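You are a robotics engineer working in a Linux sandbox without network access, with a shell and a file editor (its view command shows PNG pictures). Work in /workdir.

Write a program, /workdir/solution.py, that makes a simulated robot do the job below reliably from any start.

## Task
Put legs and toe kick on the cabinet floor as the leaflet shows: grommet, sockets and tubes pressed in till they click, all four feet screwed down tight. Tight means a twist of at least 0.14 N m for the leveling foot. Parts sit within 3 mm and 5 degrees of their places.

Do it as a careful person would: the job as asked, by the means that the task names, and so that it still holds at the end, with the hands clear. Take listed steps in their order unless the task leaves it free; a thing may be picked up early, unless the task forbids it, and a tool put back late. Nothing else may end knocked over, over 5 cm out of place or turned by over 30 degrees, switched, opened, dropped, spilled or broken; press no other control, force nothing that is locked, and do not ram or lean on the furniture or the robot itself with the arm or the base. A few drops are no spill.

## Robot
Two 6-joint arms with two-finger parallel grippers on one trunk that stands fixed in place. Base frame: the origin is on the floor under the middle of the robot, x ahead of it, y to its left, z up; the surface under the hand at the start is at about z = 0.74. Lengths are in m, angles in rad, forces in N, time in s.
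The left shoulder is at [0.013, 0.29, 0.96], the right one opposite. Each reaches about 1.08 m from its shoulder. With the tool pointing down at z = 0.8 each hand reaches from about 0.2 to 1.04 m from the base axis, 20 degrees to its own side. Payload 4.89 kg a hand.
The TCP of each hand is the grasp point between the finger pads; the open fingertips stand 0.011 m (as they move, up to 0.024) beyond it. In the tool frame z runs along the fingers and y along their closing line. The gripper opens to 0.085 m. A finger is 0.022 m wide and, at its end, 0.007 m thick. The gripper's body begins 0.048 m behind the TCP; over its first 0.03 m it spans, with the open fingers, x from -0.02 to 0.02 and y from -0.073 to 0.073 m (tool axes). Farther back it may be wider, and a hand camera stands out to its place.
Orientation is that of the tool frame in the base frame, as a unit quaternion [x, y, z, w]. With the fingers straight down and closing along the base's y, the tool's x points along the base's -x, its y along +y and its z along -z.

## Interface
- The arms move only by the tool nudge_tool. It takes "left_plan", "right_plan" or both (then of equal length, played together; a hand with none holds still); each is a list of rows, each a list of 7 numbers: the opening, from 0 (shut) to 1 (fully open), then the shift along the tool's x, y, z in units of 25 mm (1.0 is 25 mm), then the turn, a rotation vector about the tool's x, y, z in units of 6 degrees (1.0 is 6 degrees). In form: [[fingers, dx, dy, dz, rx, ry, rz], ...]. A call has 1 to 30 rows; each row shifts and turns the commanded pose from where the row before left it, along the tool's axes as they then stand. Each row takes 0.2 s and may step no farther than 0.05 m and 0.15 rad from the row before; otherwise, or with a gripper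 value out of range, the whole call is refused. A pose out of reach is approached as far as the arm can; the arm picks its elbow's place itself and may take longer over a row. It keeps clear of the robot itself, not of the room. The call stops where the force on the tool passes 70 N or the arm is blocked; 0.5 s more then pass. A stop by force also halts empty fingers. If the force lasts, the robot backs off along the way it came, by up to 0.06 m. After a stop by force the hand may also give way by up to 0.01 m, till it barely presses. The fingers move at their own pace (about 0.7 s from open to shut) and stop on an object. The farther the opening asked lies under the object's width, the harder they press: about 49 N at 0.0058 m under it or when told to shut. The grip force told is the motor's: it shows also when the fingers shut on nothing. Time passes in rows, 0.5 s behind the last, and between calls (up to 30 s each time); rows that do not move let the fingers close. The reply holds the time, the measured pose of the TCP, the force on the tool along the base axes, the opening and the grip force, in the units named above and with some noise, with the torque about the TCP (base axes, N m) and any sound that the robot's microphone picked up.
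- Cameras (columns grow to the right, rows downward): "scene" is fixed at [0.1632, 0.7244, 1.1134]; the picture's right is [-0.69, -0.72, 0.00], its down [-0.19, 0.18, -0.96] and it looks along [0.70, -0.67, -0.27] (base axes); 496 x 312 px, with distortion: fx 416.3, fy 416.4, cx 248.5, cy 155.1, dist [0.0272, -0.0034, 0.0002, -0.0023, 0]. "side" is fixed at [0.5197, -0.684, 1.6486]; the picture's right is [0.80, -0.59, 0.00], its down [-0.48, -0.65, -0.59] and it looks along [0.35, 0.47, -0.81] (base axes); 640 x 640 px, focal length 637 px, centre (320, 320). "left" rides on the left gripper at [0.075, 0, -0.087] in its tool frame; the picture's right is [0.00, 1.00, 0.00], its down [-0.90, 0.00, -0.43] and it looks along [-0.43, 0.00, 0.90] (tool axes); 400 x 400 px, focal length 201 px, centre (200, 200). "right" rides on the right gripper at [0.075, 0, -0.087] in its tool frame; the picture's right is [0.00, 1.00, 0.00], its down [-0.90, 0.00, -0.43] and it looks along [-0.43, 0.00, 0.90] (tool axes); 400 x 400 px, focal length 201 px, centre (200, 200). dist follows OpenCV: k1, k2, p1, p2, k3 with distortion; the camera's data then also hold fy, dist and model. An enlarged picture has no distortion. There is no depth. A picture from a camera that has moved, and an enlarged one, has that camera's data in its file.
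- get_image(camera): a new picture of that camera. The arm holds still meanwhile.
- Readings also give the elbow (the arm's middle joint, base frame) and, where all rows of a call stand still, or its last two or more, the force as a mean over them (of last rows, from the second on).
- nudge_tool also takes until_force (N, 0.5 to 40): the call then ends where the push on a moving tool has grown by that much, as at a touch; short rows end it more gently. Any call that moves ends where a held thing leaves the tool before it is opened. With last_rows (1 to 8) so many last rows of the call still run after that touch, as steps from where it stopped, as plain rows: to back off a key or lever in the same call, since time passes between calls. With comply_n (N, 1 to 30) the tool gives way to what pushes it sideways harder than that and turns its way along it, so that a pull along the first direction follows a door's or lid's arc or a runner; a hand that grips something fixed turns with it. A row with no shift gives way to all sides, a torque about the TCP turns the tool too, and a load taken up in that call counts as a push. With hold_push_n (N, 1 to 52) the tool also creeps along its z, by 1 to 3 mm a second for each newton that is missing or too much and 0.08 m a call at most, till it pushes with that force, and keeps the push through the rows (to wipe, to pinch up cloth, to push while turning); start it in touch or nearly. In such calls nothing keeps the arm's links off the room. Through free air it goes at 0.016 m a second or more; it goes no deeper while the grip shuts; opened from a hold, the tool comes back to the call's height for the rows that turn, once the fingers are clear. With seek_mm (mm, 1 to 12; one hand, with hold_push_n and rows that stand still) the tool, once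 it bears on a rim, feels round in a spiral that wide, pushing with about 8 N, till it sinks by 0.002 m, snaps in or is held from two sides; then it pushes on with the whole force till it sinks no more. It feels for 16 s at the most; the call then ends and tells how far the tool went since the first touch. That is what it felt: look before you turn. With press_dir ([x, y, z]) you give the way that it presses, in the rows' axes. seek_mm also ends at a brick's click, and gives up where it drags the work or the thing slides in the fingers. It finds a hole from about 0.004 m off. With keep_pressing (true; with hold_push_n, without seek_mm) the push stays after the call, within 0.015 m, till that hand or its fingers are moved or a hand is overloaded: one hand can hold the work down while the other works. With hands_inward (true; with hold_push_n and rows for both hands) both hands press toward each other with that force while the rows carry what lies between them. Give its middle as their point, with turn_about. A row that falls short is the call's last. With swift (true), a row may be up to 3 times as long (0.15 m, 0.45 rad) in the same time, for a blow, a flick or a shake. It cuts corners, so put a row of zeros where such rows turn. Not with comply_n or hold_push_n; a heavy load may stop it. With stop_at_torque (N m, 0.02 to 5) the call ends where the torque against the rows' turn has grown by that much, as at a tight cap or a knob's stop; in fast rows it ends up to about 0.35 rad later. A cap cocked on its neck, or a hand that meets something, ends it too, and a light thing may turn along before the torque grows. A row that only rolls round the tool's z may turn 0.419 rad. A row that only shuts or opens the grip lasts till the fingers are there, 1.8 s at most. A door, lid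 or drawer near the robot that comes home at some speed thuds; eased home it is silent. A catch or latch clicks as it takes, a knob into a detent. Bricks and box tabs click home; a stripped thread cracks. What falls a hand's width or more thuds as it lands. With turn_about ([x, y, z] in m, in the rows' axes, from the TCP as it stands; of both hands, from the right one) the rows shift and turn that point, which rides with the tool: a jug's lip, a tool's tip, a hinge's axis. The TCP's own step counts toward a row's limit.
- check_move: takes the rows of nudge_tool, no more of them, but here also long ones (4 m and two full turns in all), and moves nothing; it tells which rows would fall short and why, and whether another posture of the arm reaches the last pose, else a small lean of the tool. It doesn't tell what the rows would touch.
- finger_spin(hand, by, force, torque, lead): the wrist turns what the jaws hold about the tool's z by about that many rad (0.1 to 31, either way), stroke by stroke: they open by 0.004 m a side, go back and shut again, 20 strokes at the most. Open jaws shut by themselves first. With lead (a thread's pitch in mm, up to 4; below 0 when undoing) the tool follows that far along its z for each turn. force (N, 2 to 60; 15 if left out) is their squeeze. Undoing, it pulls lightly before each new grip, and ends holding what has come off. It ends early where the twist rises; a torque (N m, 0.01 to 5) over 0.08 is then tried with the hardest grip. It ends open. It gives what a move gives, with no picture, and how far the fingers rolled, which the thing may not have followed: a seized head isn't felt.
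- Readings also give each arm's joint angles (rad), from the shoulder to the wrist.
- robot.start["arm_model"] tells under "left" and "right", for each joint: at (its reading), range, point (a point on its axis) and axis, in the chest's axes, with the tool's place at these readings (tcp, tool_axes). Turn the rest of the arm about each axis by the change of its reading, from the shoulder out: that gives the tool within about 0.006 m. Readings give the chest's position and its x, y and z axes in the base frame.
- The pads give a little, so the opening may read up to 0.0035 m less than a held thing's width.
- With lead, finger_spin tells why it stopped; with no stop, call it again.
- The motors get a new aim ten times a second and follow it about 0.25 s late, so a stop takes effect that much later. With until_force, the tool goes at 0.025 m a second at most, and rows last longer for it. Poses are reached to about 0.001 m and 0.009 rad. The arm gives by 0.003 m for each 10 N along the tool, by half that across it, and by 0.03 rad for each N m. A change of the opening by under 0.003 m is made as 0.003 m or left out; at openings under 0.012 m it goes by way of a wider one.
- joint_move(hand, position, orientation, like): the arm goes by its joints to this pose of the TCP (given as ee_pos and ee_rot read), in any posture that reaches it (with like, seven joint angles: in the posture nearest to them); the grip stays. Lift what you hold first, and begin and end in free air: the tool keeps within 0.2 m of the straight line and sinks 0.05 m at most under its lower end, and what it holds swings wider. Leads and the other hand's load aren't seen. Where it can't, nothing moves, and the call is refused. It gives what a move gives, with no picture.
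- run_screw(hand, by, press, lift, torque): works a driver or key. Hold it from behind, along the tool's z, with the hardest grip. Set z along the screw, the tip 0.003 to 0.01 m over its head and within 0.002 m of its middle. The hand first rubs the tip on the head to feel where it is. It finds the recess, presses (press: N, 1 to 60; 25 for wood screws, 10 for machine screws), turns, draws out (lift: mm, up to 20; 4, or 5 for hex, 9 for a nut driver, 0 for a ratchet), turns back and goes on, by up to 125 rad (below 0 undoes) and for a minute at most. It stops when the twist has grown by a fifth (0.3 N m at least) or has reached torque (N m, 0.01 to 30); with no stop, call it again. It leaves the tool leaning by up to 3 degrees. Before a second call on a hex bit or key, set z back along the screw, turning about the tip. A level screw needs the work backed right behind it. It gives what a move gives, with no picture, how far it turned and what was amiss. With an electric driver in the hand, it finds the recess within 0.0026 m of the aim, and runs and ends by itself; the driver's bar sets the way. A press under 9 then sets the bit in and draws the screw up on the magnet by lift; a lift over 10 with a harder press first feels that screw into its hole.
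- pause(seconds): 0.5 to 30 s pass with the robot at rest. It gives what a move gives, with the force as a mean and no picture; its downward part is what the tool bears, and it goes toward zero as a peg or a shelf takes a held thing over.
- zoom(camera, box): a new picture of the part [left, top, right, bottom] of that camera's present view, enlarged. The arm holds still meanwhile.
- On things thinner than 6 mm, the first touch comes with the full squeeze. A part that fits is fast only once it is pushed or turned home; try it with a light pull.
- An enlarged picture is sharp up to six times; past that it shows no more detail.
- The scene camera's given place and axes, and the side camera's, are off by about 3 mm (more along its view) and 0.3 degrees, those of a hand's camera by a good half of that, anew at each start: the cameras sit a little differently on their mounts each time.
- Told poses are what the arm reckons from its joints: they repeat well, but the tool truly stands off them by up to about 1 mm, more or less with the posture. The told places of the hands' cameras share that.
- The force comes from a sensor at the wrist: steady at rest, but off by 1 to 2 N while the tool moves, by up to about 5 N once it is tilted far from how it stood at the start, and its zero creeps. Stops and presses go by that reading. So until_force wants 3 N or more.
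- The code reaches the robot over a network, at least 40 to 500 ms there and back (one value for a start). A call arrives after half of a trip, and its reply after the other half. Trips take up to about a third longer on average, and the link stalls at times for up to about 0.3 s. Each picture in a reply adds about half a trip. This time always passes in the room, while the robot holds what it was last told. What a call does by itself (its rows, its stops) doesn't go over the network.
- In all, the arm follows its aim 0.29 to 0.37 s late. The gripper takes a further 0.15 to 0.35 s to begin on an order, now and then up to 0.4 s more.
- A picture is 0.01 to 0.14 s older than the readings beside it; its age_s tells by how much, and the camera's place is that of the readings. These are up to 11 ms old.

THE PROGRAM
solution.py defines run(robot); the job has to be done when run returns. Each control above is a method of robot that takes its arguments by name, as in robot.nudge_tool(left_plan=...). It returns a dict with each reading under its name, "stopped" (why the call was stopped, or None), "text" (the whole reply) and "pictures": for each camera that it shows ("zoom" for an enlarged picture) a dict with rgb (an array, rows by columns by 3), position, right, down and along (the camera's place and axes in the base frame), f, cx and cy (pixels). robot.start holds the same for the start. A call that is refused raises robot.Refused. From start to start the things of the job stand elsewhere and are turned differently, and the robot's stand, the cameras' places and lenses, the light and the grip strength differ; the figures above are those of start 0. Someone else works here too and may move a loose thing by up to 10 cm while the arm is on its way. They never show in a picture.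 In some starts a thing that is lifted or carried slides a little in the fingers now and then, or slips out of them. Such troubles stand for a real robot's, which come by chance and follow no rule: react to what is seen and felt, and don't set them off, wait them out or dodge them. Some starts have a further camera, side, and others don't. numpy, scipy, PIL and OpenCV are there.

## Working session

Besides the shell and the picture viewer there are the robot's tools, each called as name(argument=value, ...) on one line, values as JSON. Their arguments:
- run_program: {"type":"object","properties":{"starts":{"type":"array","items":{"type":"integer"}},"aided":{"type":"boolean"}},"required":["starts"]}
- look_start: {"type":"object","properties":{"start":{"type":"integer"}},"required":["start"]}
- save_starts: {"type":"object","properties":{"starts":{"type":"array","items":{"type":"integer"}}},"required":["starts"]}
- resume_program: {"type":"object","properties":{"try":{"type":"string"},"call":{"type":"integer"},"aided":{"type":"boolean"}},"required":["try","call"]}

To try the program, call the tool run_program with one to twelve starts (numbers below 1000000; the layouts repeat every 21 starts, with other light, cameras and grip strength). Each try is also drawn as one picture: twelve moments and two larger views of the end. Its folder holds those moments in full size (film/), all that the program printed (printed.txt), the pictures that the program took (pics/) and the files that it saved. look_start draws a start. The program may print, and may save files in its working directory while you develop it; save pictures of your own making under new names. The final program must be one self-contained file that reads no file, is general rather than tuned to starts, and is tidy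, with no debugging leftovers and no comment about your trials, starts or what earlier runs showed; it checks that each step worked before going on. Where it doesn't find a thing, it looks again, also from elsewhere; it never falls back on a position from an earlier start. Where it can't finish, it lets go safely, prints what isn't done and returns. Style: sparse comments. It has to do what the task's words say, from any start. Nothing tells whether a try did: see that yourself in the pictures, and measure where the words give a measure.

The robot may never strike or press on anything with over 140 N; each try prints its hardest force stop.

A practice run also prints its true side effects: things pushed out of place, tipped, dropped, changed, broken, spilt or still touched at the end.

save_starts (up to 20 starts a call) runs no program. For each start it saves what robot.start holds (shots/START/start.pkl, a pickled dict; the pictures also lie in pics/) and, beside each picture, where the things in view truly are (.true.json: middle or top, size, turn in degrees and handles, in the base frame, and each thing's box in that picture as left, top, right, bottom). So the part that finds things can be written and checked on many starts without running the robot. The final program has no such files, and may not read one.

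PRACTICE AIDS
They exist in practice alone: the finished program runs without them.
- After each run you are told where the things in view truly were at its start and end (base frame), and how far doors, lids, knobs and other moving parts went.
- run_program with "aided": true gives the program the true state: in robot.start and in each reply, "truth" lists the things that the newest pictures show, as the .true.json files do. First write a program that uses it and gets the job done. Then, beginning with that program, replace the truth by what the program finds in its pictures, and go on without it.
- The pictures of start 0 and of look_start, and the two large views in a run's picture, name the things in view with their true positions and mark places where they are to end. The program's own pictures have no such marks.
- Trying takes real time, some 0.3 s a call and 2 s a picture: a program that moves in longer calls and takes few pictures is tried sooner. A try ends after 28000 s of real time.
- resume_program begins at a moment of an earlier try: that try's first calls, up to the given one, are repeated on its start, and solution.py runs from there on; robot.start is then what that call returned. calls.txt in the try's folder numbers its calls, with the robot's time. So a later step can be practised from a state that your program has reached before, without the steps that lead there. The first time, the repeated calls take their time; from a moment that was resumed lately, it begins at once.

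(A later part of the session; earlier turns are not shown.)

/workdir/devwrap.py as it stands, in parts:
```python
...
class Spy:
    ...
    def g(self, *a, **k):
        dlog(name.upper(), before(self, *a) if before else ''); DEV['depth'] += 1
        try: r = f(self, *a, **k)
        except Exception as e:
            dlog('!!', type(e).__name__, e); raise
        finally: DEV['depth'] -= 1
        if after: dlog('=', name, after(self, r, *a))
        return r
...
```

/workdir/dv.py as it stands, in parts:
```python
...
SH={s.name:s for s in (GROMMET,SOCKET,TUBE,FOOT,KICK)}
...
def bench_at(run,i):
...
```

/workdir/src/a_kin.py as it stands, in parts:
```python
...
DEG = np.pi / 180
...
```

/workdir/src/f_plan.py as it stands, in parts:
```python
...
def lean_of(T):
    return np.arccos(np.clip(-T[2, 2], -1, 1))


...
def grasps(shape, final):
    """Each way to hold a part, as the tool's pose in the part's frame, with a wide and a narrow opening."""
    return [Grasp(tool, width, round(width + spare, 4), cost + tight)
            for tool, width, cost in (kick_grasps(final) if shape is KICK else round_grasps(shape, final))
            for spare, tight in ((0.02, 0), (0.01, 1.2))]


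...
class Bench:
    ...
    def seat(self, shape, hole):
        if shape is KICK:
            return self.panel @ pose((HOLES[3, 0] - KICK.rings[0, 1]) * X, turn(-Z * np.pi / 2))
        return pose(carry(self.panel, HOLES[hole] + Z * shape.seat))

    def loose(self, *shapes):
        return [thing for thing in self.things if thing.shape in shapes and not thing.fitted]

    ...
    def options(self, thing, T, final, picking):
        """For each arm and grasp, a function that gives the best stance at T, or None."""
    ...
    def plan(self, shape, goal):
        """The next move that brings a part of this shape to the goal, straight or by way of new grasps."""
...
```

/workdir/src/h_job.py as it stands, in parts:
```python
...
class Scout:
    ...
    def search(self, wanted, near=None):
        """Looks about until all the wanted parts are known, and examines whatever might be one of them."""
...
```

```bash
cd /workdir && cat src/c_view.py src/e_find.py
```

```text
# ---------------------------------------------------------------- seeing

def sample(image, uv):
    flat = np.float32(uv).reshape(-1, uv.shape[-2], 2)
    values = cv2.remap(image, flat, None, cv2.INTER_LINEAR, borderMode=cv2.BORDER_REPLICATE)
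    return values.reshape(uv.shape[:-1] + image.shape[2:])


def ramp(values, zero, one):
    return np.clip((values - zero) / (one - zero), 0, 1).astype(np.float32)


class View:
    """One picture of a hand camera."""

    def __init__(self, picture, tcp, opening, correction):
        axes = np.column_stack([picture["right"], picture["down"], picture["along"]])
        self.tool = pose(tcp, turn(rotvec(axes)) @ CAMERA_MOUNT[:3, :3].T)
        self.f, self.centre = picture["f"], np.array([picture["cx"], picture["cy"]]) - 0.5
        self.correct(correction)
        self.rgb = np.float32(picture["rgb"])
        soft = cv2.GaussianBlur(self.rgb, (0, 0), 0.7) + 4
        self.light, self.tint = np.log(soft.mean(axis=2)), np.log(soft[..., 2] / soft[..., 0])
        self.free = np.zeros(self.light.shape, np.float32)
        self.free[2:-2, 2:-2] = 1
        for block in hand_blocks(opening):
            self.blank(self.free, carry(self.tool, block), 3)
        self.slopes, self.paints = {}, {}

    def correct(self, correction):
        self.T = self.tool @ CAMERA_MOUNT @ correction
        self.eye = self.T[:3, 3]

    def project(self, points):
        p = (points - self.eye) @ self.T[:3, :3]
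        return self.centre + self.f * p[..., :2] / np.maximum(p[..., 2:], 0.005)

    def on_level(self, uv, z):
        rays = np.concatenate([(uv - self.centre) / self.f, np.ones(uv.shape[:-1] + (1,))], axis=-1) @ self.T[:3, :3].T
        return self.eye + rays * (z - self.eye[2]) / np.minimum(rays[..., 2:], -0.05)

    def blank(self, image, points, rim=1):
        hull = cv2.convexHull(np.clip(self.project(points), -3000, 3000).round().astype(np.int32))
        cv2.fillConvexPoly(image, hull, 0)
        cv2.polylines(image, [hull], True, 0, rim)

    def without(self, screens):
        """The same view with the hulls of these groups of points left out."""
        view = copy.copy(self)
        view.free = self.free.copy()
        for points in screens:
            self.blank(view.free, points, 5)
        return view

    def shown(self, points):
        return float(sample(self.free, self.project(points)).mean())

    def slope(self, blur):
        """Gradients of brightness and tint, scaled so that a step reads as its height."""
        if blur not in self.slopes:
            layers = []
            for image, sigma in ((self.rgb.mean(axis=2), blur), (self.tint, np.hypot(blur, 1))):
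                soft = cv2.GaussianBlur(image, (0, 0), sigma) * (2.5 * np.hypot(sigma, 0.7))
                layers += np.gradient(soft)[::-1]
            self.slopes[blur] = np.dstack(layers).astype(np.float32)
        return self.slopes[blur]


class Outline:
    """The edges of a shape that a view shows, scored against the picture for small moves of the shape."""

    def __init__(self, shape, T, view):
        self.view = view
        eye = carry(inverse(T), view.eye)
        points, tangents, tones = shape.edges(eye)
        sight = unit(eye - points)
        across = unit(np.cross(sight, tangents))
        march = np.r_[-0.06:-0.01:0.003, -0.01:0.012:0.001, 0.012:0.09:0.003]
        hits = [shape.inside((points + s * across)[:, None] + march[:, None] * sight[:, None]) for s in (-5e-4, 5e-4)]
        hidden = np.logical_and(*[h[:, march > 0.0025].any(axis=1) for h in hits])
        outward = hits[0].any(axis=1).astype(int) - hits[1].any(axis=1)
        across[outward < 0] *= -1
        self.points, self.outer, self.tones = carry(T, points[~hidden]), outward[~hidden] != 0, tones[~hidden]
        self.normals = unit(view.project(carry(T, (points + 1e-3 * across)[~hidden])) - view.project(self.points))
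        self.scale = view.f / ((carry(T, shape.middle) - view.eye) @ view.T[:3, 2])
        self.seen = sample(view.free, view.project(self.points)) > 0.99

    def moved(self, moves, which):
        return self.view.project(carry_each(moves, self.points[which]))

    def strengths(self, moves, blur):
        g, n = sample(self.view.slope(blur), self.moved(moves, self.seen)), self.normals[self.seen]
        step, tint = (g[..., :2] * n).sum(axis=-1), (g[..., 2:] * n).sum(axis=-1)
        outer, tones = self.outer[self.seen], self.tones[self.seen]
        step = np.where(outer & (tones < 0), np.maximum(step, 0), np.abs(step))
        step = np.where(outer & (tones >= 0), 0.4 * step + 200 * np.maximum(-tint, 0), step)
        return np.log1p(step / 15) * np.where(outer, 1, 0.7)

    def contrasts(self, moves, image):
        """How much more of the image there is just inside the silhouette than just outside it."""
        which = self.seen & self.outer
        if which.sum() < 12:
            return np.zeros((len(moves), 1))
        uv, step = self.moved(moves, which), self.normals[which] * max(1.5, 0.003 * self.scale)
        inner = 0.6 * sample(image, uv - step) + 0.4 * sample(image, uv - 2 * step)
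        return inner - sample(image, uv + step)


def small_moves(pivot, shifts, turns, counts):
    """A grid of rigid moves; shifts and turns are vectors that give each freedom's reach."""
    grid = corners(*[np.linspace(-1, 1, count) for count in counts])
    rotations = Rotation.from_rotvec(grid[:, len(shifts):] @ np.reshape(turns, (-1, 3)))
    return poses(pivot + grid[:, :len(shifts)] @ np.array(shifts), rotations) @ pose(-pivot)


def outlines_in(views, shape, T):
    return [outline for view in views if (outline := Outline(shape, T, view)).seen.sum() >= 15]


def fit(shape, T, views, shifts, turns=(), finest=0.0001):
    """Moves a shape onto its edges in the pictures. Gives their mean strength there and its pose."""
    shifts, turns = np.array(shifts, float), np.array(turns, float)
    while outlines := outlines_in(views, shape, T):
        step = norm(shifts[0]) / 4
        moves = small_moves(carry(T, shape.middle), shifts, turns, [9] * (len(shifts) + len(turns)))
        blurs = [max(0.7, round(0.6 * step * outline.scale)) for outline in outlines]
        scores = np.hstack([outline.strengths(moves, blur) for outline, blur in zip(outlines, blurs)]).mean(axis=1)
        T = moves[scores.argmax()] @ T
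        if step <= finest:
            return float(scores.max()), T
        shifts, turns = shifts * 0.4, turns * 0.4
    return 0.0, T


def evolve(score, frames, reach):
    """The best pose that random steps of shrinking size lead to from the given ones, as (score, pose)."""
    rng = np.random.default_rng(0)
    for size in np.geomspace(1, 0.05, 16):
        best = frames[np.argsort(-score(frames))[:15]]
        parents = np.repeat(best, 600 // len(best), axis=0)
        spread = size * np.array(reach) * rng.normal(size=(len(parents), 6)) * (rng.random((len(parents), 6)) < 0.6)
        frames = np.vstack([best, parents @ poses(spread[:, :3], Rotation.from_rotvec(spread[:, 3:]))])
    scores = score(frames)
    return float(scores.max()), frames[scores.argmax()]


def settle(shape, T, views, reach):
    """Like fit, but the shape may move freely."""
    strength = 0.0
    for _ in range(2):
        outlines, middle = outlines_in(views, shape, T), T @ pose(shape.middle)

        def score(frames):
            return np.hstack([outline.strengths(frames @ inverse(middle), 1) for outline in outlines]).mean(axis=1)

        if outlines:
            strength, best = evolve(score, middle[None], reach)
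            T = best @ pose(-shape.middle)
    return strength, T


Guess = namedtuple("Guess", "merit shape T")
FAINT, CONVINCING, CERTAIN = 0.9, 1.15, 1.5  # levels of merit


def over_panel(panel, points, margin=0.0):
    return np.all(np.abs(carry(inverse(panel), points) - PANEL_MIDDLE)[..., :2] < PANEL_HALF[:2] + margin, axis=-1)


def within_range(points):
    """Whether points lie low over the bench and near enough for a hand to get there."""
    x, y, z = np.moveaxis(points, -1, 0)
    return (np.hypot(x, np.abs(y) - 0.29) < 1.15) & (np.abs(z - TABLE - 0.06) < 0.06)


def against_wood(view, panel):
    """How much lighter and how much bluer than the bench each pixel is."""
    uv = corners(np.arange(5, 400, 6), np.arange(5, 400, 6))
    ground = view.on_level(uv, TABLE)
    usable = (sample(view.free, uv) > 0.99) & over_panel(panel, ground, [0.1, 0.45])
    on_panel = over_panel(panel, ground)[usable]
    tint = view.tint - np.median(sample(view.tint, uv)[usable] + 0.18 * on_panel)
    light = view.light - np.median(sample(view.light, uv)[usable] - 0.12 * on_panel)
    return light, tint


def paints(view, panel):
    """Maps of how well each pixel matches dark (-1), grey (0) and white (1) plastic. The view keeps them."""
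    if not view.paints:
        light, tint = against_wood(view, panel)
        plain = ramp(tint, 0.07, 0.17) * ramp(tint, 0.75, 0.55)
        view.paints[-1] = np.maximum(plain * ramp(light, -0.22, -0.5), ramp(light, -0.85, -1.2))
        view.paints[0] = plain * ramp(light, -1.2, -0.9) * ramp(light, 0.55, 0.3)
        view.paints[1] = plain * ramp(light, -0.2, 0.05)
    return view.paints


def plastic_in(view, panel):
    return np.maximum.reduce(list(paints(view, panel).values()))


def resting(shape, rest, where, yaw):
    """A part lying in one of its rests, its middle over a point of the ground."""
    T = pose(where, turn(Z * yaw) @ shape.rests[rest])
    return shifted(T, -(T[:3, :3] @ shape.middle) * [1, 1, 0] - Z * (shape.hull @ T[2, :3]).min())


def upright(T):
    return abs(T[2, 2]) > 0.97


def flipped(shape, T):
    """A part turned end for end."""
    return turned_about(T, carry(T, shape.middle), np.pi * (T[:3, 1] if upright(T) else Z))


def merit(shape, T, view):
    """How well a turned part explains a picture: its colour all round, its edges, and an open or shut end."""
    outline, still = Outline(shape, T, view), np.eye(4)[None]
    contrasts = outline.contrasts(still, view.paints[shape.tone])
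    if outline.seen.mean() < 0.5 or contrasts.mean() < 0.2:
        return 0.0
    score = (contrasts.mean() + np.percentile(contrasts, 25)) / 2 + outline.strengths(still, 0.7).mean()
    score -= 0.4 * (1 - outline.seen.mean())
    facing = unit(view.eye - T[:3, 3]) @ T[:3, 2]
    if shape.tone < 0 and abs(facing) > 0.5:
        height = shape.height * (facing > 0)
        rim, core = [sample(view.light, view.project(carry(T, circle(Z * height, r, 24)[0])))
                     for r in (0.0185 if facing > 0 else 0.014, 0.011 if facing > 0 else 0.007)]
        hollow = ramp(np.median(np.abs(rim - core)), 0.05, 0.25)
        score -= abs(hollow - (not shape.inside(Z * abs(height - 0.003))))
    return float(score)


def appraised(shape, T, views):
    return Guess(np.mean([merit(shape, T, view) for view in views]), shape, T)


def best_of(guesses):
    return max(guesses, key=lambda guess: guess.merit)


def slid(shape, T, views, reach=0.006):
    """A turned part, slid on its ground to where it fits the pictures best."""
    T = fit(shape, T, views, [reach * X, reach * Y], [] if upright(T) else [27 * reach * Z], 0.00025)[1]
    return appraised(shape, T, views)


def spot_resting(shape, rest, where, view):
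    """The best fit of a turned part in one of its rests near a point."""
    tries = []
    for yaw in [0] if upright(resting(shape, rest, where, 0)) else np.arange(8) * np.pi / 4:
        T = resting(shape, rest, where, yaw)
        turns = [] if upright(T) else [0.35 * Z]
        moves = small_moves(where, [0.021 * X, 0.021 * Y], turns, [11, 11, 5][:2 + len(turns)])
        scores = Outline(shape, T, view).contrasts(moves, view.paints[shape.tone]).mean(axis=1)
        tries.append(Guess(scores.max(), shape, moves[scores.argmax()] @ T))
    score, _, T = best_of(tries)
    if score < 0.35:
        return Guess(0, shape, T)
    return best_of(slid(shape, U, [view]) for U in ([T] if upright(T) else [T, flipped(shape, T)]))


def spot_slanting(shape, centre, views):
    """The best fit of a turned part at any slant near a point."""
    moves, tries = small_moves(centre, 0.016 * np.eye(3), [], [7, 7, 7]), []
    for k, z in enumerate(np.linspace(-0.99, 0.99, 90)):
        T = standing(centre, turn(Z * 2.4 * k) @ [np.sqrt(1 - z * z), 0, z]) @ pose(-shape.middle)
        scores = sum(Outline(shape, T, view).contrasts(moves, view.paints[shape.tone]).mean(axis=1) for view in views)
        tries.append(Guess(scores.max(), shape, moves[scores.argmax()] @ T))
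    starts = [T for _, _, T in sorted(tries, key=lambda guess: -guess.merit)[:3]]
    starts += [turned_about(T, carry(T, shape.middle), np.pi * T[:3, 1]) for T in starts]
    ends = [settle(shape, T, views, [0.002, 0.002, 0.002, 0.1, 0.1, 0])[1] for T in starts]
    return best_of(appraised(shape, standing(T[:3, 3], T[:3, 2]), views) for T in ends)


def guess_rounds(view, panel, near=None, reach=0.17, tumbled=True):
    """Every turned part that a patch of plastic in a view might be, best first."""
    paint = paints(view, panel)
    grid = bench_grid(TABLE + 0.02)
    uv = view.project(grid)
    seen = sample(view.free, uv) * (np.linalg.norm(grid - view.eye, axis=2) < 0.55)
    plastic = sample(plastic_in(view, panel), uv) * seen
    blobs = cv2.GaussianBlur(plastic, (0, 0), 7) - 0.8 * disc_mean(plastic, 25, 30)
    wanted = within_range(grid) if near is None else np.linalg.norm((grid - near)[..., :2], axis=2) < reach
    found = []
    for i, j in peaks(blobs * seen * wanted, 0.22, 13)[:25]:
        where = grid[i, j] * [1, 1, 0] + Z * (panel[2, 3] if over_panel(panel, grid[i, j]) else TABLE)
        for shape in ROUNDS:
            if sample(paint[shape.tone], uv[i - min(i, 8):i + 9, j - min(j, 8):j + 9]).mean() > 0.2:
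                for rest in range(len(shape.rests) if tumbled else 1):
                    guess = spot_resting(shape, rest, where, view)
                    found.append(guess._replace(merit=guess.merit - 0.04 * (rest > 0)))
    return sorted(found, key=lambda guess: -guess.merit)


def distinct(guesses):
    """The guesses of some merit that no better one overlaps."""
    kept = []
    for guess in guesses:
        if guess.merit > FAINT and not any(overlap(guess, other) for other in kept):
            kept.append(guess)
    return kept


def identify(guesses, views):
    """The turned part that best explains several views of it: one of the guesses, or a part at a slant."""
    guesses = sorted(guesses, key=lambda guess: -guess.merit)
    options = [guess for k, guess in enumerate(guesses) if not any(alike(guess, other, 0.004) for other in guesses[:k])]
    options = [slid(shape, T, views) for _, shape, T in options[:8]]
    best = best_of(options)
    best = best if upright(best.T) else best_of([best, slid(best.shape, flipped(best.shape, best.T), views)])
    for shape in {guess.shape for guess in options if guess.merit > 0.6 * best.merit}:
        slanting = spot_slanting(shape, carry(best.T, best.shape.middle), views)
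        options.append(slanting._replace(merit=slanting.merit - 0.2))
    identify.debug = [best] + options
    return best_of([best] + options)


def alike(one, other, within):
    shift = carry(one.T, one.shape.middle) - carry(other.T, other.shape.middle)
    return one.shape is other.shape and norm(shift) < within and one.T[:3, 2] @ other.T[:3, 2] > 0.98


def same_place(one, other):
    """Whether two things are the same part in the same place, though perhaps end for end."""
    parallel = abs(one.T[:3, 2] @ other.T[:3, 2]) > 0.97
    return one.shape is other.shape and parallel and norm(one.middle - other.middle) < 0.012


def overlap(one, other):
    cores = [carry(part.T, np.linspace(0.5, 1.5, 5)[:, None] * part.shape.middle) for part in (one, other)]
    return cdist(*cores).min() < 0.024


class Evidence:
    """One map for each of several views, to be read at points of the room; hidden pixels count for little."""

    def __init__(self, views, maps):
        self.views = views
        self.layers = [cv2.GaussianBlur(np.dstack([image * view.free, view.free]), (0, 0), 1)
                       for view, image in zip(views, maps)]

    def at(self, points):
        total = sum(sample(layer, view.project(points)) for view, layer in zip(self.views, self.layers))
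        return (total[..., 0] + 0.1) / (total[..., 1] + 0.3)


def find_kick(views, panel, screens):
    """The toe kick in any attitude, from its pale board and dark rings in several views."""
    pales, darks = [], []
    for view in views:
        light, tint = against_wood(view, panel)
        thin = ramp(light - ndimage.grey_closing(light, 21), -0.15, -0.5)
        pales.append(ramp(tint, 0.02, 0.14) * ramp(tint, 0.75, 0.55) * ramp(light, -0.7, -0.3))
        darks.append(np.maximum.reduce([thin, ramp(light, -0.5, -0.9), 0.4 * pales[-1]]))
    screened = [view.without(screens) for view in views]
    pale, dark = Evidence(screened, pales), Evidence(screened, darks)
    board = corners(np.linspace(-0.158, 0.158, 7), (-0.006, 0.006), (-0.0355, 0, 0.0355))
    beyond = corners((-0.167, 0.167), (-0.004, 0.004), (-0.03, 0, 0.03))
    rings = np.vstack([circle(ring - KICK.middle, 0.019, 10)[0] for ring in KICK.rings])

    def likeness(frames):
        on_board, past_ends, on_rings = (evidence.at(carry_each(frames, points)).mean(axis=1)
                                         for evidence, points in ((pale, board), (pale, beyond), (dark, rings)))
        return (on_board - 0.5 * past_ends + 0.6 * on_rings) * within_range(frames[:, :3, 3])

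    grid = np.vstack([bench_grid(TABLE + height, 0.008) for height in (0.01, 0.025, 0.04, 0.055, 0.07, 0.09)])
    paleness = pale.at(grid)
    weights = (np.float64(ramp(paleness - cv2.blur(paleness, (21, 21)), 0, 1)) ** 6 * within_range(grid)).ravel() + 1e-12
    rng, found = np.random.default_rng(0), []
    for roll in np.arange(8) * np.pi / 4:
        places = rng.choice(grid.reshape(-1, 3), 8000, p=weights / weights.sum())
        angles = rng.uniform(-1, 1, places.shape) * [np.pi / 2, 0.15, 0.4] + [0, 0, roll]
        found.append(evolve(likeness, poses(places, Rotation.from_euler("ZYX", angles)), [0.01, 0.01, 0.01, 0.15, 0.07, 0.07]))
    guesses = []
    for score, T in sorted(found, key=lambda f: -f[0])[:4]:
        strength, T = settle(KICK, T @ pose(-KICK.middle), views, [0.002, 0.002, 0.002, 0.04, 0.01, 0.01])
        guesses.append(Guess(score + strength, KICK, T))
    return best_of(guesses)


def find_leaflet(views, panel):
    """The frame of the leaflet's lower edge: x away from the panel, y along the edge."""
    grid = bench_grid(TABLE, 0.004)
    whites, weights = 0, 1e-6
    for view in views:
        uv = view.project(grid)
        weight = sample(view.free, uv) / np.linalg.norm(grid - view.eye, axis=2) ** 2
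        paint = paints(view, panel)
        whites, weights = whites + weight * sample(np.maximum(paint[0], paint[1]), uv), weights + weight
    white = np.float32(whites / weights)
    offsets = corners(np.arange(-60, 61), np.arange(-60, 61), [0]).reshape(121, 121, 3) * 0.004
    behind = over_panel(panel, grid - 0.23 * panel[:3, 0], [0, 0.1])
    tries = []
    for yaw in np.arange(-45, 46, 1.5) * DEG:
        x, y, _ = np.moveaxis(offsets @ turn(Z * yaw), -1, 0)
        kernel = np.float32(np.sign(x) * ramp(np.abs(x), 0.012, 0.008) * (np.abs(y) < LEAFLET_HALF[1]))
        score = cv2.filter2D(white, -1, kernel * 2 / np.abs(kernel).sum()) * behind
        tries.append((score.max(), pose(grid.reshape(-1, 3)[score.argmax()], turn(Z * yaw))))
    return max(tries, key=lambda t: t[0])[1]
```

```bash
cd /workdir && cat src/g_arm.py devwrap.py dv.py
```

```text
# ---------------------------------------------------------------- moving

class Lost(Trouble):
    """The held part has left the fingers."""


class Arm:
    """One arm. It keeps track of its commanded pose, aim, since rows are steps from there."""

    def __init__(self, robot, side):
        self.robot, self.side, self.reading = robot, side, robot.start
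        self.kin = Kinematics(robot.start["arm_model"][side], np.array(robot.start["chest position"]))
        self.outward = 1 if side == "left" else -1
        self.aim, self.opening, self.correction = self.tool, FULL_OPEN, np.eye(4)
        self.load, self.clicked = None, False
        self.home = pose([0.58, 0.5 * self.outward, 1.03], aimed(0))
        points, radii = self.balls(self.home, FULL_OPEN)
        self.other_at_home = points[radii > 0.02] * [1, -1, 1], radii[radii > 0.02]

    def balls(self, T, opening, load=None):
        """The arm and its load at a pose, as centres and radii; None if the pose is out of reach."""
        q = self.kin.solve(T, SLACK)
        if q is None:
            return None
        (hand, hand_radii), (links, link_radii) = hand_balls(opening), self.kin.balls(q)
        held = np.zeros((0, 3)) if load is None else carry(T, load)
        return np.vstack([carry(T, hand), links, held]), np.r_[hand_radii, link_radii, np.zeros(len(held))]

    def meets_other(self, points, radii):
        across = points[:, 1] * self.outward < -0.2
        centres, sizes = self.other_at_home
        return across.any() and (cdist(points[across], centres) - radii[across, None] - sizes).min() < 0.05

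    def post(self, x, y, z, heading, lean):
        """A pose to look over the bench from; y and the heading count outward."""
        return self.kin.within_reach(pose([x, y * self.outward, z], aimed(heading * self.outward * DEG, lean * DEG)))

    def aimed_at(self, point, distance, heading, lean, leeway):
        """A pose whose camera sees a point just above the fingers; None if there is none within the leeway."""
        R = aimed(heading * self.outward * DEG, lean * DEG)
        sight = distance * unit(Z - 0.2 * X) + CAMERA_MOUNT[:3, 3]
        return self.kin.within_reach(pose(point - R @ sight, R), leeway)

    def read(self, name):
        return np.array(self.reading[f"{self.side}_{name}"], float)

    @property
    def tool(self):
        return pose(self.read("ee_pos"), Rotation.from_quat(self.read("ee_rot")).as_matrix())

    @property
    def force(self):
        return self.read("contact_force")

    @property
    def width(self):
        return float(self.read("gripper_width"))

    def twist(self, point):
        """The torque on the hand about the upright through a point."""
        return (self.read("moment") + cross(self.read("ee_pos") - point, self.force))[2]

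    def take(self, reply):
        self.reading = reply
        self.clicked |= any(sound in str(reply.get("heard")) for sound in ("snap", "click"))
        if reply["stopped"]:
            self.aim = self.tool
        if self.load and self.width < self.load.grasp.width - 0.01:
            name, self.load = self.load.thing.shape.name, None
            raise Lost(f"the {name} slipped out of the fingers")

    def follow(self, path, **stops):
        """Runs through tool poses, one a row. Tells whether it got to the end without a stop."""
        for first in range(0, len(path), 30):
            piece = [self.aim] + path[first:first + 30]
            steps = [inverse(A) @ B for A, B in zip(piece, piece[1:])]
            rows = [np.r_[min(1, self.opening / FULL_OPEN), S[:3, 3] / 0.025, rotvec(S[:3, :3]) / (6 * DEG)].tolist()
                    for S in steps]
            try:
                reply = self.robot.nudge_tool(**{self.side + "_plan": rows}, **stops)
            except self.robot.Refused as refusal:
                raise Trouble(f"a move was refused: {refusal}") from None
            self.aim = piece[-1]
            self.take(reply)
            if reply["stopped"]:
                return False
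        return True

    def glide(self, path):
        """Follows a path through free air, and eases aim toward the pose that was reached."""
        if not self.follow(path):
            raise Trouble(f"the {self.side} arm was stopped: {self.reading['stopped']}")
        shift, angle = gap(self.aim, self.tool)
        far = shift > 0.002 or angle > 0.015
        self.aim = self.tool if far else between(self.aim, self.tool, shift / 3.5 + 1e-9)[0]

    def straight(self, goal, step=0.02):
        self.glide(between(self.aim, goal, step))

    def feel(self, goal, force):
        """Moves slowly toward the goal; tells whether it got there without a touch."""
        return self.follow(between(self.aim, goal, 0.005), until_force=force)

    def jaws(self, opening):
        self.opening = opening
        self.follow([self.aim])

    def rest(self, seconds=0.5):
        self.take(self.robot.pause(seconds=seconds))

    def look(self):
        self.rest()
        picture = self.robot.zoom(camera=self.side, box=[0, 0, 400, 400])["pictures"]["zoom"]
        return View(picture, self.read("ee_pos"), self.width, self.correction)

    def press(self, base, most, deepest):
        """Pushes down harder step by step until a click is heard."""
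        for _ in range(12):
            push = self.force[2] - base[2]
            if self.clicked or push > most - 3 or self.tool[2, 3] < deepest:
                break
            if not self.follow(between(self.aim, shifted(self.aim, -Z * GIVE * min(10, most - push)), 0.002)):
                break

    def unload(self, base):
        for _ in range(4):
            push = self.force[2] - base[2]
            if push < 4:
                break
            self.follow(between(self.aim, shifted(self.aim, Z * GIVE * 0.8 * (push - 1)), 0.004))

    def let_go(self, opening):
        self.load = None
        self.jaws(opening)
        self.aim = self.tool
        self.straight(backed(self.aim), 0.0125)

# ======== development wrapper ========
import pickle, traceback, time
np.set_printoptions(precision=4, suppress=True, linewidth=200)
DEV = dict(log=[], f=None, job=None, depth=0, t=0)
NAMES = {'pipe grommet': GROMMET, 'leg socket': SOCKET, 'leg tube': TUBE, 'leveling foot': FOOT, 'toe kick board': KICK}
def dlog(*a):
    DEV['f'].write(f"[{DEV['t']:6.1f} #{DEV['n']}] " + '  ' * DEV['depth'] + ' '.join(str(x) for x in a) + '\n'); DEV['f'].flush()
def mm(v): return (np.asarray(v) * 1000).round(1)
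class Spy:
    def __init__(s, r): s.r = r; s.start = r.start; s.Refused = r.Refused; DEV['n'] = 0
    def __getattr__(s, name):
        def call(**k):
            cut = False
            if name == 'nudge_tool' and DEV.get('drop') and 'until_force' not in k:
                key = 'left_plan' if 'left_plan' in k else 'right_plan'; rows = k[key]
                if DEV['drop'][0] < len(rows):
                    j = max(0, DEV['drop'][0]); rows = [list(r) for r in rows[:j + 2]]
                    for row in rows[j:]: row[0] = DEV['drop'][1]
                    k[key] = (rows[:27] + [[DEV['drop'][1], 0, 0, 0, 0, 0, 0]] * 2 + [[0] * 7]); DEV['drop'] = None; cut = True; dlog('FORCED DROP')
                else: DEV['drop'][0] -= len(rows)
            r = getattr(s.r, name)(**k); DEV['n'] += 1
            if cut: r['stopped'] = 'forced drop'
            DEV['t'] = r.get('time_s', DEV['t'])
            if r.get('truth'): DEV['truth'] = r['truth']
            if name == 'nudge_tool':
                h = 'left' if 'left_plan' in k else 'right'; rows = k[h + '_plan']
                extra = {x: y for x, y in k.items() if not x.endswith('_plan')}
                dlog('.', h[0], len(rows), f"o={rows[0][0]*85:.0f}", extra or '', r[h + '_ee_pos'], 'F', r[h + '_contact_force'], 'M', r[h + '_moment'], 'w', r[h + '_gripper_width'], r[h + '_grasp_force'], ('HEARD ' + str(r['heard'])) if 'heard' in r else '', (r['stopped'] or '')[:110])
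            elif 'heard' in r: dlog('HEARD', r['heard'])
            if name == 'zoom': DEV['pic'] = r['pictures']['zoom']
            return r
        return call
def true_near(shape, p):
    T = [t for t in DEV.get('truth') or [] if t['name'] in NAMES]
    if not T: return ''
    t = min(T, key=lambda t: norm(np.array(t['centre']) - p) + 0.03 * (NAMES[t['name']] is not shape))
    return f"TRUE {'' if NAMES[t['name']] is shape else 'OTHER ' + t['name']} d={mm(np.array(t['centre']) - p)} yaw={t['yaw']} tilt={t['tilt']}"
def centre_of(shape, T): return carry(T, [0, 0.026, 0.0375] if shape is KICK else shape.middle)
def show(t): return f"{t.shape.name} {t.middle.round(4)} est {np.arccos(np.clip(t.T[2,2],-1,1))/DEG:.0f} m{t.merit:.2f} tr{t.trust} {true_near(t.shape, centre_of(t.shape, t.T))}"
def trace(cls, name, before=None, after=None):
    f = getattr(cls, name)
    def g(self, *a, **k):
        dlog(name.upper(), before(self, *a) if before else ''); DEV['depth'] += 1
        try: r = f(self, *a, **k)
        except Exception as e:
            dlog('!!', type(e).__name__, e); raise
        finally: DEV['depth'] -= 1
        if after: dlog('=', name, after(self, r, *a))
        return r
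    setattr(cls, name, g)
def show_things(job): return '\n' + '\n'.join(f"      {show(t)}" for t in job.bench.things if not t.fitted)
def show_move(m): return 'None' if m is None else f"{m.arm.side} {m.thing.shape.name} at {m.thing.middle.round(3)} tr{m.thing.trust} cost {m.cost:.1f} lean {lean_of(m.pick)/DEG:.0f}>{lean_of(m.put)/DEG:.0f} open {m.grasp.opening} gc {m.grasp.cost} to {m.goal[:3,3].round(4)} final={m.final}"
_look = Arm.look
def look(self):
    v = _look(self); dlog('LOOK', len(DEV['log'])); B = DEV['job'].bench
    p = dict(DEV['pic']); p['rgb'] = cv2.imencode('.png', p['rgb'])[1]
    DEV['log'].append(dict(cam=self.side, pic=p, read={k: x for k, x in self.reading.items() if k not in ('pictures', 'text', 'truth')}, truth=DEV.get('truth'), C=self.correction, n=DEV['n'],
                           load=None, panel=B and B.panel, fix=B and (list(B.fixtures), list(B.screens), list(B.known_ground)),
                           things=[(t.shape.name, t.T, t.fitted) for t in B.things] if B else []))
    return v
Arm.look = look
trace(Job, 'survey', after=lambda j, r: f"panel {j.bench.panel[:3,3]} leaflet {j.bench.fixtures[0][0][:3,3]}" + show_things(j))
trace(Bench, 'plan', after=lambda b, m, *a: show_move(m))
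trace(Bench, 'clearing', after=lambda b, m, *a: show_move(m))
trace(Job, 'confirm', after=lambda j, r, m: f"{'ok' if r is not None else 'REPLAN'} {show(m.thing)}")
_examine = Job.examine
def examine(self, t):
    _examine(self, t)
    if t.trust == EXAMINED and (t.shape.name, len(self.to_do), 'm') not in DEV['dropped'] and DEV['rng'].random() < DROP.get('move', 0):
        DEV['dropped'].add((t.shape.name, len(self.to_do), 'm'))
        T = shifted(t.T, turn(Z * DEV['rng'].uniform(0, 6.3)) @ X * DEV['rng'].uniform(0.015, 0.08))
        if self.bench.solids(TABLE, t).distances(carry(T, t.shape.hull)).min() > 0.01: t.T = T; dlog('FAKE MOVE')
Job.examine = examine
trace(Job, 'examine', before=lambda j, t: show(t), after=lambda j, r, t: show(t))
trace(Job, 'screw', after=lambda j, r, f: f'{r:.2f}')
_offsets = Job.offsets
def offsets(self, things):
    r = list(_offsets(self, things)); dlog('OFFSETS', *[f"{mm(o)} {true_near(t.shape, centre_of(t.shape, t.T))};" for o, t in zip(r, things)]); return iter(r)
Job.offsets = offsets
_search = Job.search
def search(self, wanted, near=None):
    n = len(DEV['log']); _search(self, wanted, near)
    if len(DEV['log']) > n: dlog('= search', len(DEV['log']) - n, 'looks', show_things(self))
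Job.search = search
trace(Job, 'lower_in', before=lambda j, a, put, e: f"put {put[:3,3].round(4)}", after=lambda j, r, a, put, e: f"{r[0]} off {mm(a.tool[:3,3]-put[:3,3])}")
_insert = Job.insert
def insert(self, move):
    if DEV['rng'].random() < DROP.get('tilt', 0):
        a = DEV['rng'].choice([-1, 1]) * DEV['rng'].uniform(3, 7); dlog(f'FAKE TILT {a:.0f}')
        put = turned_about(move.put, move.put[:3, 3], move.put[:3, 1] * a * DEG)
        if move.arm.kin.solve(shifted(put, Z * (move.thing.shape.entry + 0.025))) is not None and move.arm.kin.solve(put) is not None: move = move._replace(put=put)
    return _insert(self, move)
Job.insert = insert
_press = Arm.press
def press(self, base, most, deepest):
    if self.load and DEV['rng'].random() < DROP.get('weak', 0): most = 8; dlog('FAKE WEAK')
    return _press(self, base, most, deepest)
Arm.press = press
trace(Job, 'insert', after=lambda j, r, m: f"clicked={m.arm.clicked}")
for n in ('pick_up', 'put_down', 'back_off', 'press_home', 'stand_down'): trace(Job, n)
trace(Job, 'find_toe_kick', after=lambda j, r, *a: show(r))
_straight = Arm.straight
def straight(self, goal, step=0.02):
    if self.load and step == 0.01:
        name = self.load.thing.shape.name; key = (name, len(DEV['job'].to_do))
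        if key not in DEV['dropped'] and DEV['rng'].random() < DROP.get(name, 0):
            DEV['drop'] = [int(DEV['rng'].integers(3, 22)), (self.load.grasp.width + 0.006) / 0.085]
        DEV['dropped'].add(key)
    return _straight(self, goal, step)
Arm.straight = straight
_let_go = Arm.let_go
def let_go(self, o): DEV['drop'] = None; _let_go(self, o)
Arm.let_go = let_go
_fit_part = Job.fit_part
def fit_part(self, shape, hole):
    if len(self.to_do) <= STOP_AT: raise SystemError('stop')
    bad = DEV.setdefault('bad', [])
    if shape is not SOCKET and (hole in bad and hole or shape is KICK and (3 in bad or 4 in bad)): dlog('SKIP', shape.name, hole); return
    try: _fit_part(self, shape, hole); dlog('DONE', shape.name, hole)
    except Trouble as e:
        dlog('FAILED', shape.name, hole, e); print('FAILED', shape.name, hole, e)
        if not DROP or any(a.load for a in self.arms): raise
        bad.append(hole)
Job.fit_part = fit_part
_init = Job.__init__
def init(self, robot): DEV['job'] = self; _init(self, robot)
Job.__init__ = init
_run = run
def run(robot):
    DEV['f'] = open('trace.txt', 'w'); DEV['dropped'] = set(); DEV['rng'] = np.random.default_rng(int(robot.start['pictures']['scene']['rgb'].sum()))
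    try: _run(Spy(robot))
    except Exception as e:
        dlog(traceback.format_exc()); print('CRASH', repr(e))
    print('left to do', len(DEV['job'].to_do), 'time', DEV['t'], 'cpu', round(time.process_time()))
    pickle.dump(dict(log=DEV['log'], model=robot.start['arm_model'], chest=robot.start['chest position']), open('log.pkl', 'wb'))
import glob,pickle,json
src=''.join(open(f).read() for f in sorted(glob.glob('/workdir/src/*.py')))
exec(compile(src,'solution','exec'))
np.set_printoptions(precision=4,suppress=True,linewidth=170)
def draw(view,items,k=2,gain=1.0,mask=True):
    im=np.clip(255*(view.rgb/255)**gain,0,255).astype(np.uint8)[:,:,::-1]
    im=cv2.resize(im,None,fx=k,fy=k,interpolation=cv2.INTER_CUBIC)
    if mask:
        cs,_=cv2.findContours(cv2.resize((view.free>0.5).astype(np.uint8),None,fx=k,fy=k,interpolation=cv2.INTER_NEAREST),cv2.RETR_LIST,cv2.CHAIN_APPROX_NONE); cv2.drawContours(im,cs,-1,(255,100,0),1)
    for it in items:
        shape,T=it[:2]
        o=Outline(shape,T,view)
        for p,ou in zip((view.project(o.points[o.seen])+0.5)*k-0.5,o.outer[o.seen]): cv2.circle(im,tuple((p*16).round().astype(int).tolist()),12,(0,0,255) if ou else (0,255,0),-1,cv2.LINE_AA,4)
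        if len(it)>2: cv2.putText(im,it[2],tuple(((view.project(T[:3,3]))*k+[-25,-12*k]).astype(int).tolist()),0,0.45,(255,0,255),1)
    return im
def grid(ims,cols,out='/workdir/view/a.png'):
    ims=list(ims)+[ims[0]*0]*(-len(ims)%cols)
    cv2.imwrite(out,np.vstack([np.hstack(ims[i:i+cols]) for i in range(0,len(ims),cols)]))

def mk(e,C=np.eye(4)): return View(e['pic'],e['read'][e['cam']+'_ee_pos'],e['read'][e['cam']+'_gripper_width'],C)

def load(run):
    d=pickle.load(open(f'/workdir/runs/{run}/log.pkl','rb'))
    if isinstance(d,list): return d
    for e in d['log']:
        if e['pic']['rgb'].ndim<3: e['pic']['rgb']=cv2.imdecode(e['pic']['rgb'],1)
    return d['log']
SH={s.name:s for s in (GROMMET,SOCKET,TUBE,FOOT,KICK)}

def true_pose(t):
    """approximate pose of a round part from a truth entry (axis sign from tilt, heading unknown)"""
    return np.array(t['centre'])
def bench_at(run,i):
    import os
    d=pickle.load(open(f'/workdir/runs/{run}/log.pkl','rb')); L=load(run); e=L[i]
    s0=pickle.load(open('/workdir/shots/3/start.pkl','rb')); s0['arm_model']=d['model']; s0['chest position']=d['chest']
    class R: start=s0
    arms=[Arm(R,'left'),Arm(R,'right')]
    for a in arms: a.aim=a.home
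    B=Bench(e['panel'],arms)
    if 'fix' in e: B.fixtures,B.screens,B.known_ground=e['fix']
    else:
        f=f'/workdir/runs/{run}/lf.pkl'
        if not os.path.exists(f):
            C={x['cam']:x['C'] for x in L}
            pickle.dump(find_leaflet([mk(x,C[x['cam']]) for x in L[:18]],e['panel']),open(f,'wb'))
        B.add_leaflet(pickle.load(open(f,'rb')))
        first=next(x for x in L if any(n=='tube' for n,T,f in x['things']))
        B.fixtures.append((next(T for n,T,f in first['things'] if n=='toe kick')@pose(Z*0.006),(0.09,0.03,0.014),0))
        B.known_ground+=[T[:3,3] for n,T,f in first['things']]
    for n,T,f in e['things']:
        t=Thing(Guess(2,SH[n],T),SEEN); t.fitted=f; B.things.append(t)
    return B
```

```bash
cd /workdir && for s in 8 13 17 20; do echo "== $s"; grep -v '\] *\. [lr] ' runs/013_start$s/trace.txt | grep -v LOOK | tail -22 | cut -c1-170 | head -20; done; ls runs/013_start8
```

```text
== 8
[2479.0 #937] CONFIRM 
[2490.6 #941] = confirm ok foot [1.0591 0.2488 0.758 ] est 0 m1.93 tr2 TRUE  d=[-0.1  0.2  0. ] yaw=38.0 tilt=0
[2490.6 #941] PICK_UP 
[2504.1 #946] INSERT 
[2504.1 #946]   FORCED DROP
[2508.3 #947]   !! Lost the foot slipped out of the fingers
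[2511.4 #948] BACK_OFF 
[2517.4 #951] EXAMINE foot [1.0501 0.351  0.758 ] est 180 m1.66 tr0 TRUE  d=[-0.1 -0.   0. ] yaw=-53.0 tilt=180
[2536.3 #960] = examine foot [1.0498 0.3509 0.758 ] est 180 m1.79 tr2 TRUE  d=[0.2 0.1 0. ] yaw=-53.0 tilt=180
[2536.3 #960] = search 4 looks 
      foot [1.0498 0.3509 0.758 ] est 180 m1.79 tr2 TRUE  d=[0.2 0.1 0. ] yaw=-53.0 tilt=180
[2536.3 #960] PLAN 
[2536.3 #960] = plan None
[2536.3 #960] EXAMINE foot [1.0498 0.3509 0.758 ] est 180 m1.79 tr2 TRUE  d=[0.2 0.1 0. ] yaw=-53.0 tilt=180
[2569.3 #969] = examine foot [1.0497 0.3509 0.758 ] est 180 m1.81 tr2 TRUE  d=[0.3 0.1 0. ] yaw=-53.0 tilt=180
[2569.3 #969] PLAN 
[2569.3 #969] = plan None
[2569.3 #969] CLEARING 
[2569.3 #969] = clearing None
[2569.3 #969] FAILED foot 4 no foot could be brought to its place
== 13
[2098.9 #856] = plan left foot at [0.94  0.38  0.758] tr2 cost 0.0 lean 0>0 open 0.074 gc 0.0 to [0.7699 0.0647 0.839 ] final=True
[2098.9 #856] CONFIRM 
[2123.5 #859] = confirm ok foot [0.9394 0.3801 0.758 ] est 0 m1.78 tr2 TRUE  d=[0.6 0.9 0. ] yaw=23.0 tilt=0
[2123.5 #859] PICK_UP 
[2135.2 #864] INSERT 
[2141.2 #865]   LOWER_IN put [0.7699 0.0647 0.8716]
[2146.0 #868]   = lower_in True off [-0.7  0.8 -0. ]
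[2149.6 #870] = insert clicked=False
[2149.6 #870] SCREW 
[2322.4 #940] = screw 3.03
[2322.4 #940] DONE foot 3
[2322.4 #940] PLAN 
[2322.4 #940] = plan None
[2322.4 #940] EXAMINE foot [1.0707 0.2905 0.758 ] est 180 m1.83 tr2 TRUE  d=[0.3 0.5 0. ] yaw=-121.0 tilt=180
[2342.2 #949] = examine foot [1.0707 0.2905 0.758 ] est 180 m1.85 tr2 TRUE  d=[0.3 0.5 0. ] yaw=-121.0 tilt=180
[2342.2 #949] PLAN 
[2342.2 #949] = plan None
[2342.2 #949] CLEARING 
[2342.2 #949] = clearing None
[2342.2 #949] FAILED foot 4 no foot could be brought to its place
== 17
[1984.9 #839] CONFIRM 
[1990.3 #842] = confirm ok foot [1.0585 0.3058 0.758 ] est 0 m1.70 tr2 TRUE  d=[-0.5 -0.8  0. ] yaw=46.0 tilt=0
[1990.3 #842] PICK_UP 
[2002.7 #847] INSERT 
[2002.7 #847]   FAKE TILT -4
[2009.3 #848]   LOWER_IN put [0.7679 0.0658 0.8748]
[2025.5 #859]   = lower_in True off [-2.3  1.5  0.1]
[2029.3 #861] = insert clicked=False
[2029.3 #861] SCREW 
[2211.9 #931] = screw 3.02
[2211.9 #931] DONE foot 3
[2211.9 #931] PLAN 
[2211.9 #931] = plan None
[2211.9 #931] EXAMINE foot [0.6638 0.4067 0.758 ] est 180 m1.73 tr2 TRUE  d=[ 0.2 -0.7  0. ] yaw=-35.0 tilt=180
[2236.0 #940] = examine foot [0.6638 0.4065 0.758 ] est 180 m1.69 tr2 TRUE  d=[ 0.2 -0.5  0. ] yaw=-35.0 tilt=180
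[2236.0 #940] PLAN 
[2236.0 #940] = plan None
[2236.0 #940] CLEARING 
[2236.0 #940] = clearing None
[2236.0 #940] FAILED foot 4 no foot could be brought to its place
== 20
[1704.0 #764] = plan left foot at [0.985 0.547 0.758] tr2 cost 0.4 lean 10>10 open 0.074 gc 0.0 to [0.7695 0.1644 0.8386] final=True
[1704.0 #764] CONFIRM 
[1710.7 #767] = confirm ok foot [0.9849 0.5474 0.758 ] est 0 m1.75 tr2 TRUE  d=[1.1 1.6 0. ] yaw=-110.0 tilt=0
[1710.7 #767] PICK_UP 
[1721.4 #772] INSERT 
[1727.0 #773]   LOWER_IN put [0.7688 0.1645 0.8728]
[1734.3 #779]   = lower_in True off [-0.8 -0.   0.6]
[1737.6 #781] = insert clicked=False
[1737.6 #781] SCREW 
[1897.1 #851] = screw 3.03
[1897.1 #851] DONE foot 3
[1897.1 #851] PLAN 
[1897.1 #851] = plan None
[1897.1 #851] EXAMINE foot [0.7717 0.5404 0.758 ] est 180 m1.93 tr2 TRUE  d=[0.3 1.6 0. ] yaw=-115.0 tilt=180
[1918.6 #860] = examine foot [0.7716 0.5404 0.758 ] est 180 m1.97 tr2 TRUE  d=[0.4 1.6 0. ] yaw=-115.0 tilt=180
[1918.6 #860] PLAN 
[1918.6 #860] = plan None
[1918.6 #860] CLEARING 
[1918.6 #860] = clearing None
[1918.6 #860] FAILED foot 4 no foot could be brought to its place
calls.txt
film
film.png
log.pkl
pics
printed.txt
solution.py
trace.txt
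```

```bash
cd /workdir && cat > t16.py <<'E'
from dv import *
import sys,time
run,i,name,hole=sys.argv[1],int(sys.argv[2]),sys.argv[3].replace('_',' '),int(sys.argv[4])
B=bench_at(run,i); sh=SH[name]
for t in B.things:
    if not t.fitted: print(t.shape.name,t.middle,'tilt',round(np.arccos(np.clip(t.T[2,2],-1,1))/DEG),'axis',t.T[:3,2].round(2))
print('panel',B.panel[:3,3],'leaflet',B.fixtures[0][0][:3,3],'rest',B.fixtures[1][0][:3,3])
for t in B.loose(sh):
    picks=B.options(t,t.T,False,True)
    for arm in B.arms:
        ok=[(k,g) for k,g in enumerate(grasps(sh,False)) if picks(arm,k)]
        print(arm.side,sorted({(round(lean_of(g.tool)/DEG),g.cost,g.width) for k,g in ok}))
t0=time.time(); m=B.plan(sh,B.seat(sh,hole)); print('plan',m and (m.arm.side,round(m.cost,1),round(lean_of(m.pick)/DEG),round(lean_of(m.put)/DEG),m.goal[:3,3],m.final,m.grasp.cost),round(time.time()-t0,1))
E
for s in 8 13 17 20; do python3 t16.py 013_start$s -1 foot 4; done
```

```text
foot [1.0497 0.3509 0.758 ] tilt 180 axis [ 0.  0. -1.]
panel [ 0.8351 -0.0503  0.7582] leaflet [ 1.0825 -0.0183  0.8712] rest [0.8038 0.2149 0.7549]
left [(144, 1.5, np.float64(0.054))]
right []
plan None 0.8
foot [1.0707 0.2905 0.758 ] tilt 180 axis [ 0.  0. -1.]
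panel [ 0.8348 -0.0504  0.758 ] leaflet [ 1.1506 -0.0158  0.8712] rest [0.7823 0.1729 0.755 ]
left [(144, 1.5, np.float64(0.054))]
right []
plan None 0.9
foot [0.6638 0.4065 0.758 ] tilt 180 axis [ 0.  0. -1.]
panel [ 0.8356 -0.0503  0.7585] leaflet [ 1.1387 -0.0699  0.8712] rest [0.8328 0.1833 0.7548]
left [(144, 1.5, np.float64(0.054))]
right [(144, 1.5, np.float64(0.054))]
plan None 1.4
foot [0.7716 0.5404 0.758 ] tilt 180 axis [ 0.  0. -1.]
panel [0.8344 0.0493 0.7576] leaflet [1.1387 0.012  0.8712] rest [0.7985 0.2672 0.755 ]
left [(144, 1.5, np.float64(0.054))]
right []
plan None 1.3
```

```bash
cd /workdir && cat sm.py | head -50; for s in 13 18 14 15; do echo "== $s"; grep '= examine' runs/013_start$s/trace.txt | python3 -c "
import sys,re
for l in sys.stdin:
    m=re.search(r'est (\d+).*d=\[(.*?)\].*tilt=(\d+)',l)
    if m and (abs(int(m[1])-int(m[3]))>20 or 'OTHER' in l or max(abs(float(x)) for x in m[2].split())>4): print(l[:150].rstrip())
" | head -5; done
```

```text
import sys,re,glob
for f in sorted(glob.glob(f'/workdir/runs/{sys.argv[1]}_start*/trace.txt'),key=lambda f:int(re.findall(r'start(\d+)',f)[0])):
    if len(sys.argv)>2 and re.findall(r'start(\d+)',f)[0] not in sys.argv[2:]: continue
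    out=[];last=None;plan='';forced=False;lead=False
    for l in open(f):
        n=re.findall(r'#(\d+)\]',l); n=n[0] if n else ''
        if 'FORCED DROP' in l: forced=True
        if '!!' in l:
            m=l.split('!!')[1].strip()[:90]
            if m!=last:
                out.append(f'<#{n} {m.replace(" slipped out of the fingers","" if forced else " REAL").replace("Trouble ","").replace("Lost the","drop")}>'); forced=False
            last=m; continue
        if 'PLAN' in l and 'REPLAN' not in l: last=None
        if '= plan None' in l: out.append('noplan')
        elif '= clearing' in l: out.append('clear'+('None' if 'None' in l else ''))
        elif 'PUT_DOWN' in l: out.append('relay')
        elif 'REPLAN' in l: out.append('re')
        elif 'FAKE' in l: out.append('('+l.split('FAKE')[1].strip().lower().replace('tilt ','t')+')')
        elif 'lower_in False' in l: out.append('x')
        elif 'PRESS_HOME' in l: out.append('top')
        elif 'EXAMINE' in l: lead=' tr0' in l
        elif '= examine' in l:
            d=re.findall(r'd=\[(.*?)\]',l); d=max(abs(float(x)) for x in d[0].split()) if d else 0
            est=int(re.findall(r'est (\d+)',l)[0]); tt=re.findall(r'tilt=(\d+)',l)
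            if ' tr0' in l: out.append('ph' if d>15 or not tt or 'OTHER' in l else f'MISS#{n}')
            elif tt and (d>3 or 'OTHER' in l or abs(est-int(tt[0]))>6) and '(move)' not in out[-1:]: out.append(f'WRONG#{n}')
            elif lead: out.append(f'[{est}]')
        elif '= find_toe_kick' in l and out: out.append('[K'+re.findall(r'est (\d+)',l)[0]+']')
        elif 'DONE' in l or 'FAILED' in l or 'SKIP' in l:
            w=l.split('] ')[1].split(); w=[w[0],'K',''] if w[1]=='toe' else w
            out.append({'DONE':'','FAILED':'FAILED-','SKIP':'skip'}[w[0]]+w[1][0].upper()+w[2])
        elif '= screw' in l: out.append('s'+l.split()[-1][:3])
        elif 'Traceback' in l: out.append('CRASH')
    print(f.split('/')[-2][9:]+':',*out)
== 13
[ 499.0 #216] = examine socket [ 0.9879 -0.1511  0.7558] est 22 m1.12 tr2 TRUE  d=[-87.9 -13.9  10.2] yaw=151.0 tilt=0
[ 535.1 #228]   = examine socket [ 0.9882 -0.1526  0.7563] est 24 m1.10 tr2 TRUE  d=[-88.2 -12.4   9.7] yaw=151.0 tilt=0
[ 587.6 #247] = examine socket [ 0.9909 -0.151   0.7561] est 25 m1.09 tr2 TRUE  d=[0.1 2.  2.9] yaw=-28.0 tilt=180
[ 642.0 #266] = examine socket [ 0.9928 -0.1491  0.7557] est 31 m1.14 tr2 TRUE  d=[-1.8  0.1  4.3] yaw=-28.0 tilt=180
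[ 677.8 #278] = examine socket [ 0.9902 -0.1504  0.7563] est 22 m1.14 tr2 TRUE  d=[0.8 1.4 3.7] yaw=-28.0 tilt=180
== 18
[ 149.4 #82] = examine grommet [ 0.6725 -0.2973  0.751 ] est 0 m2.53 tr2 TRUE  d=[35.5 54.3  0. ] yaw=107.0 tilt=0
[ 369.0 #178] = examine socket [ 0.7642 -0.1885  0.7595] est 0 m1.37 tr2 TRUE  d=[-2.2  0.5 -0.5] yaw=-27.0 tilt=180
[ 411.9 #190]   = examine socket [ 0.764  -0.1888  0.7595] est 0 m1.40 tr2 TRUE  d=[-2.   0.8 -0.5] yaw=-27.0 tilt=180
[ 558.5 #250] = examine socket [ 0.7649 -0.1878  0.7595] est 0 m1.75 tr2 TRUE  d=[-1.9 -0.2  0.5] yaw=-27.0 tilt=180
[ 585.2 #263] = examine socket [ 0.7647 -0.1888  0.7595] est 0 m1.71 tr2 TRUE  d=[-1.7  0.8 -0.5] yaw=-28.0 tilt=180
== 14
[1361.8 #651] = examine foot [1.0297 0.4514 0.758 ] est 180 m1.70 tr2 TRUE  d=[-41.7 -59.4  50. ] yaw=-127.0 tilt=0
[1425.5 #673] = examine foot [0.7513 0.2578 0.7647] est 76 m1.47 tr2 TRUE  d=[ 37.7 -16.8  -0.7] yaw=-71.0 tilt=76
[1845.8 #859] = examine foot [1.0299 0.4514 0.758 ] est 180 m1.73 tr2 TRUE  d=[-41.9 -59.4  50. ] yaw=-127.0 tilt=0
== 15
[ 154.6 #88] = examine socket [ 0.7768 -0.3747  0.7595] est 0 m1.85 tr2 TRUE  d=[ 49.2 -36.3  -0.5] yaw=-65.0 tilt=0
[1046.5 #573] = examine foot [0.957  0.4236 0.758 ] est 180 m1.80 tr2 TRUE  d=[ 7.  69.4 50. ] yaw=39.0 tilt=0
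```

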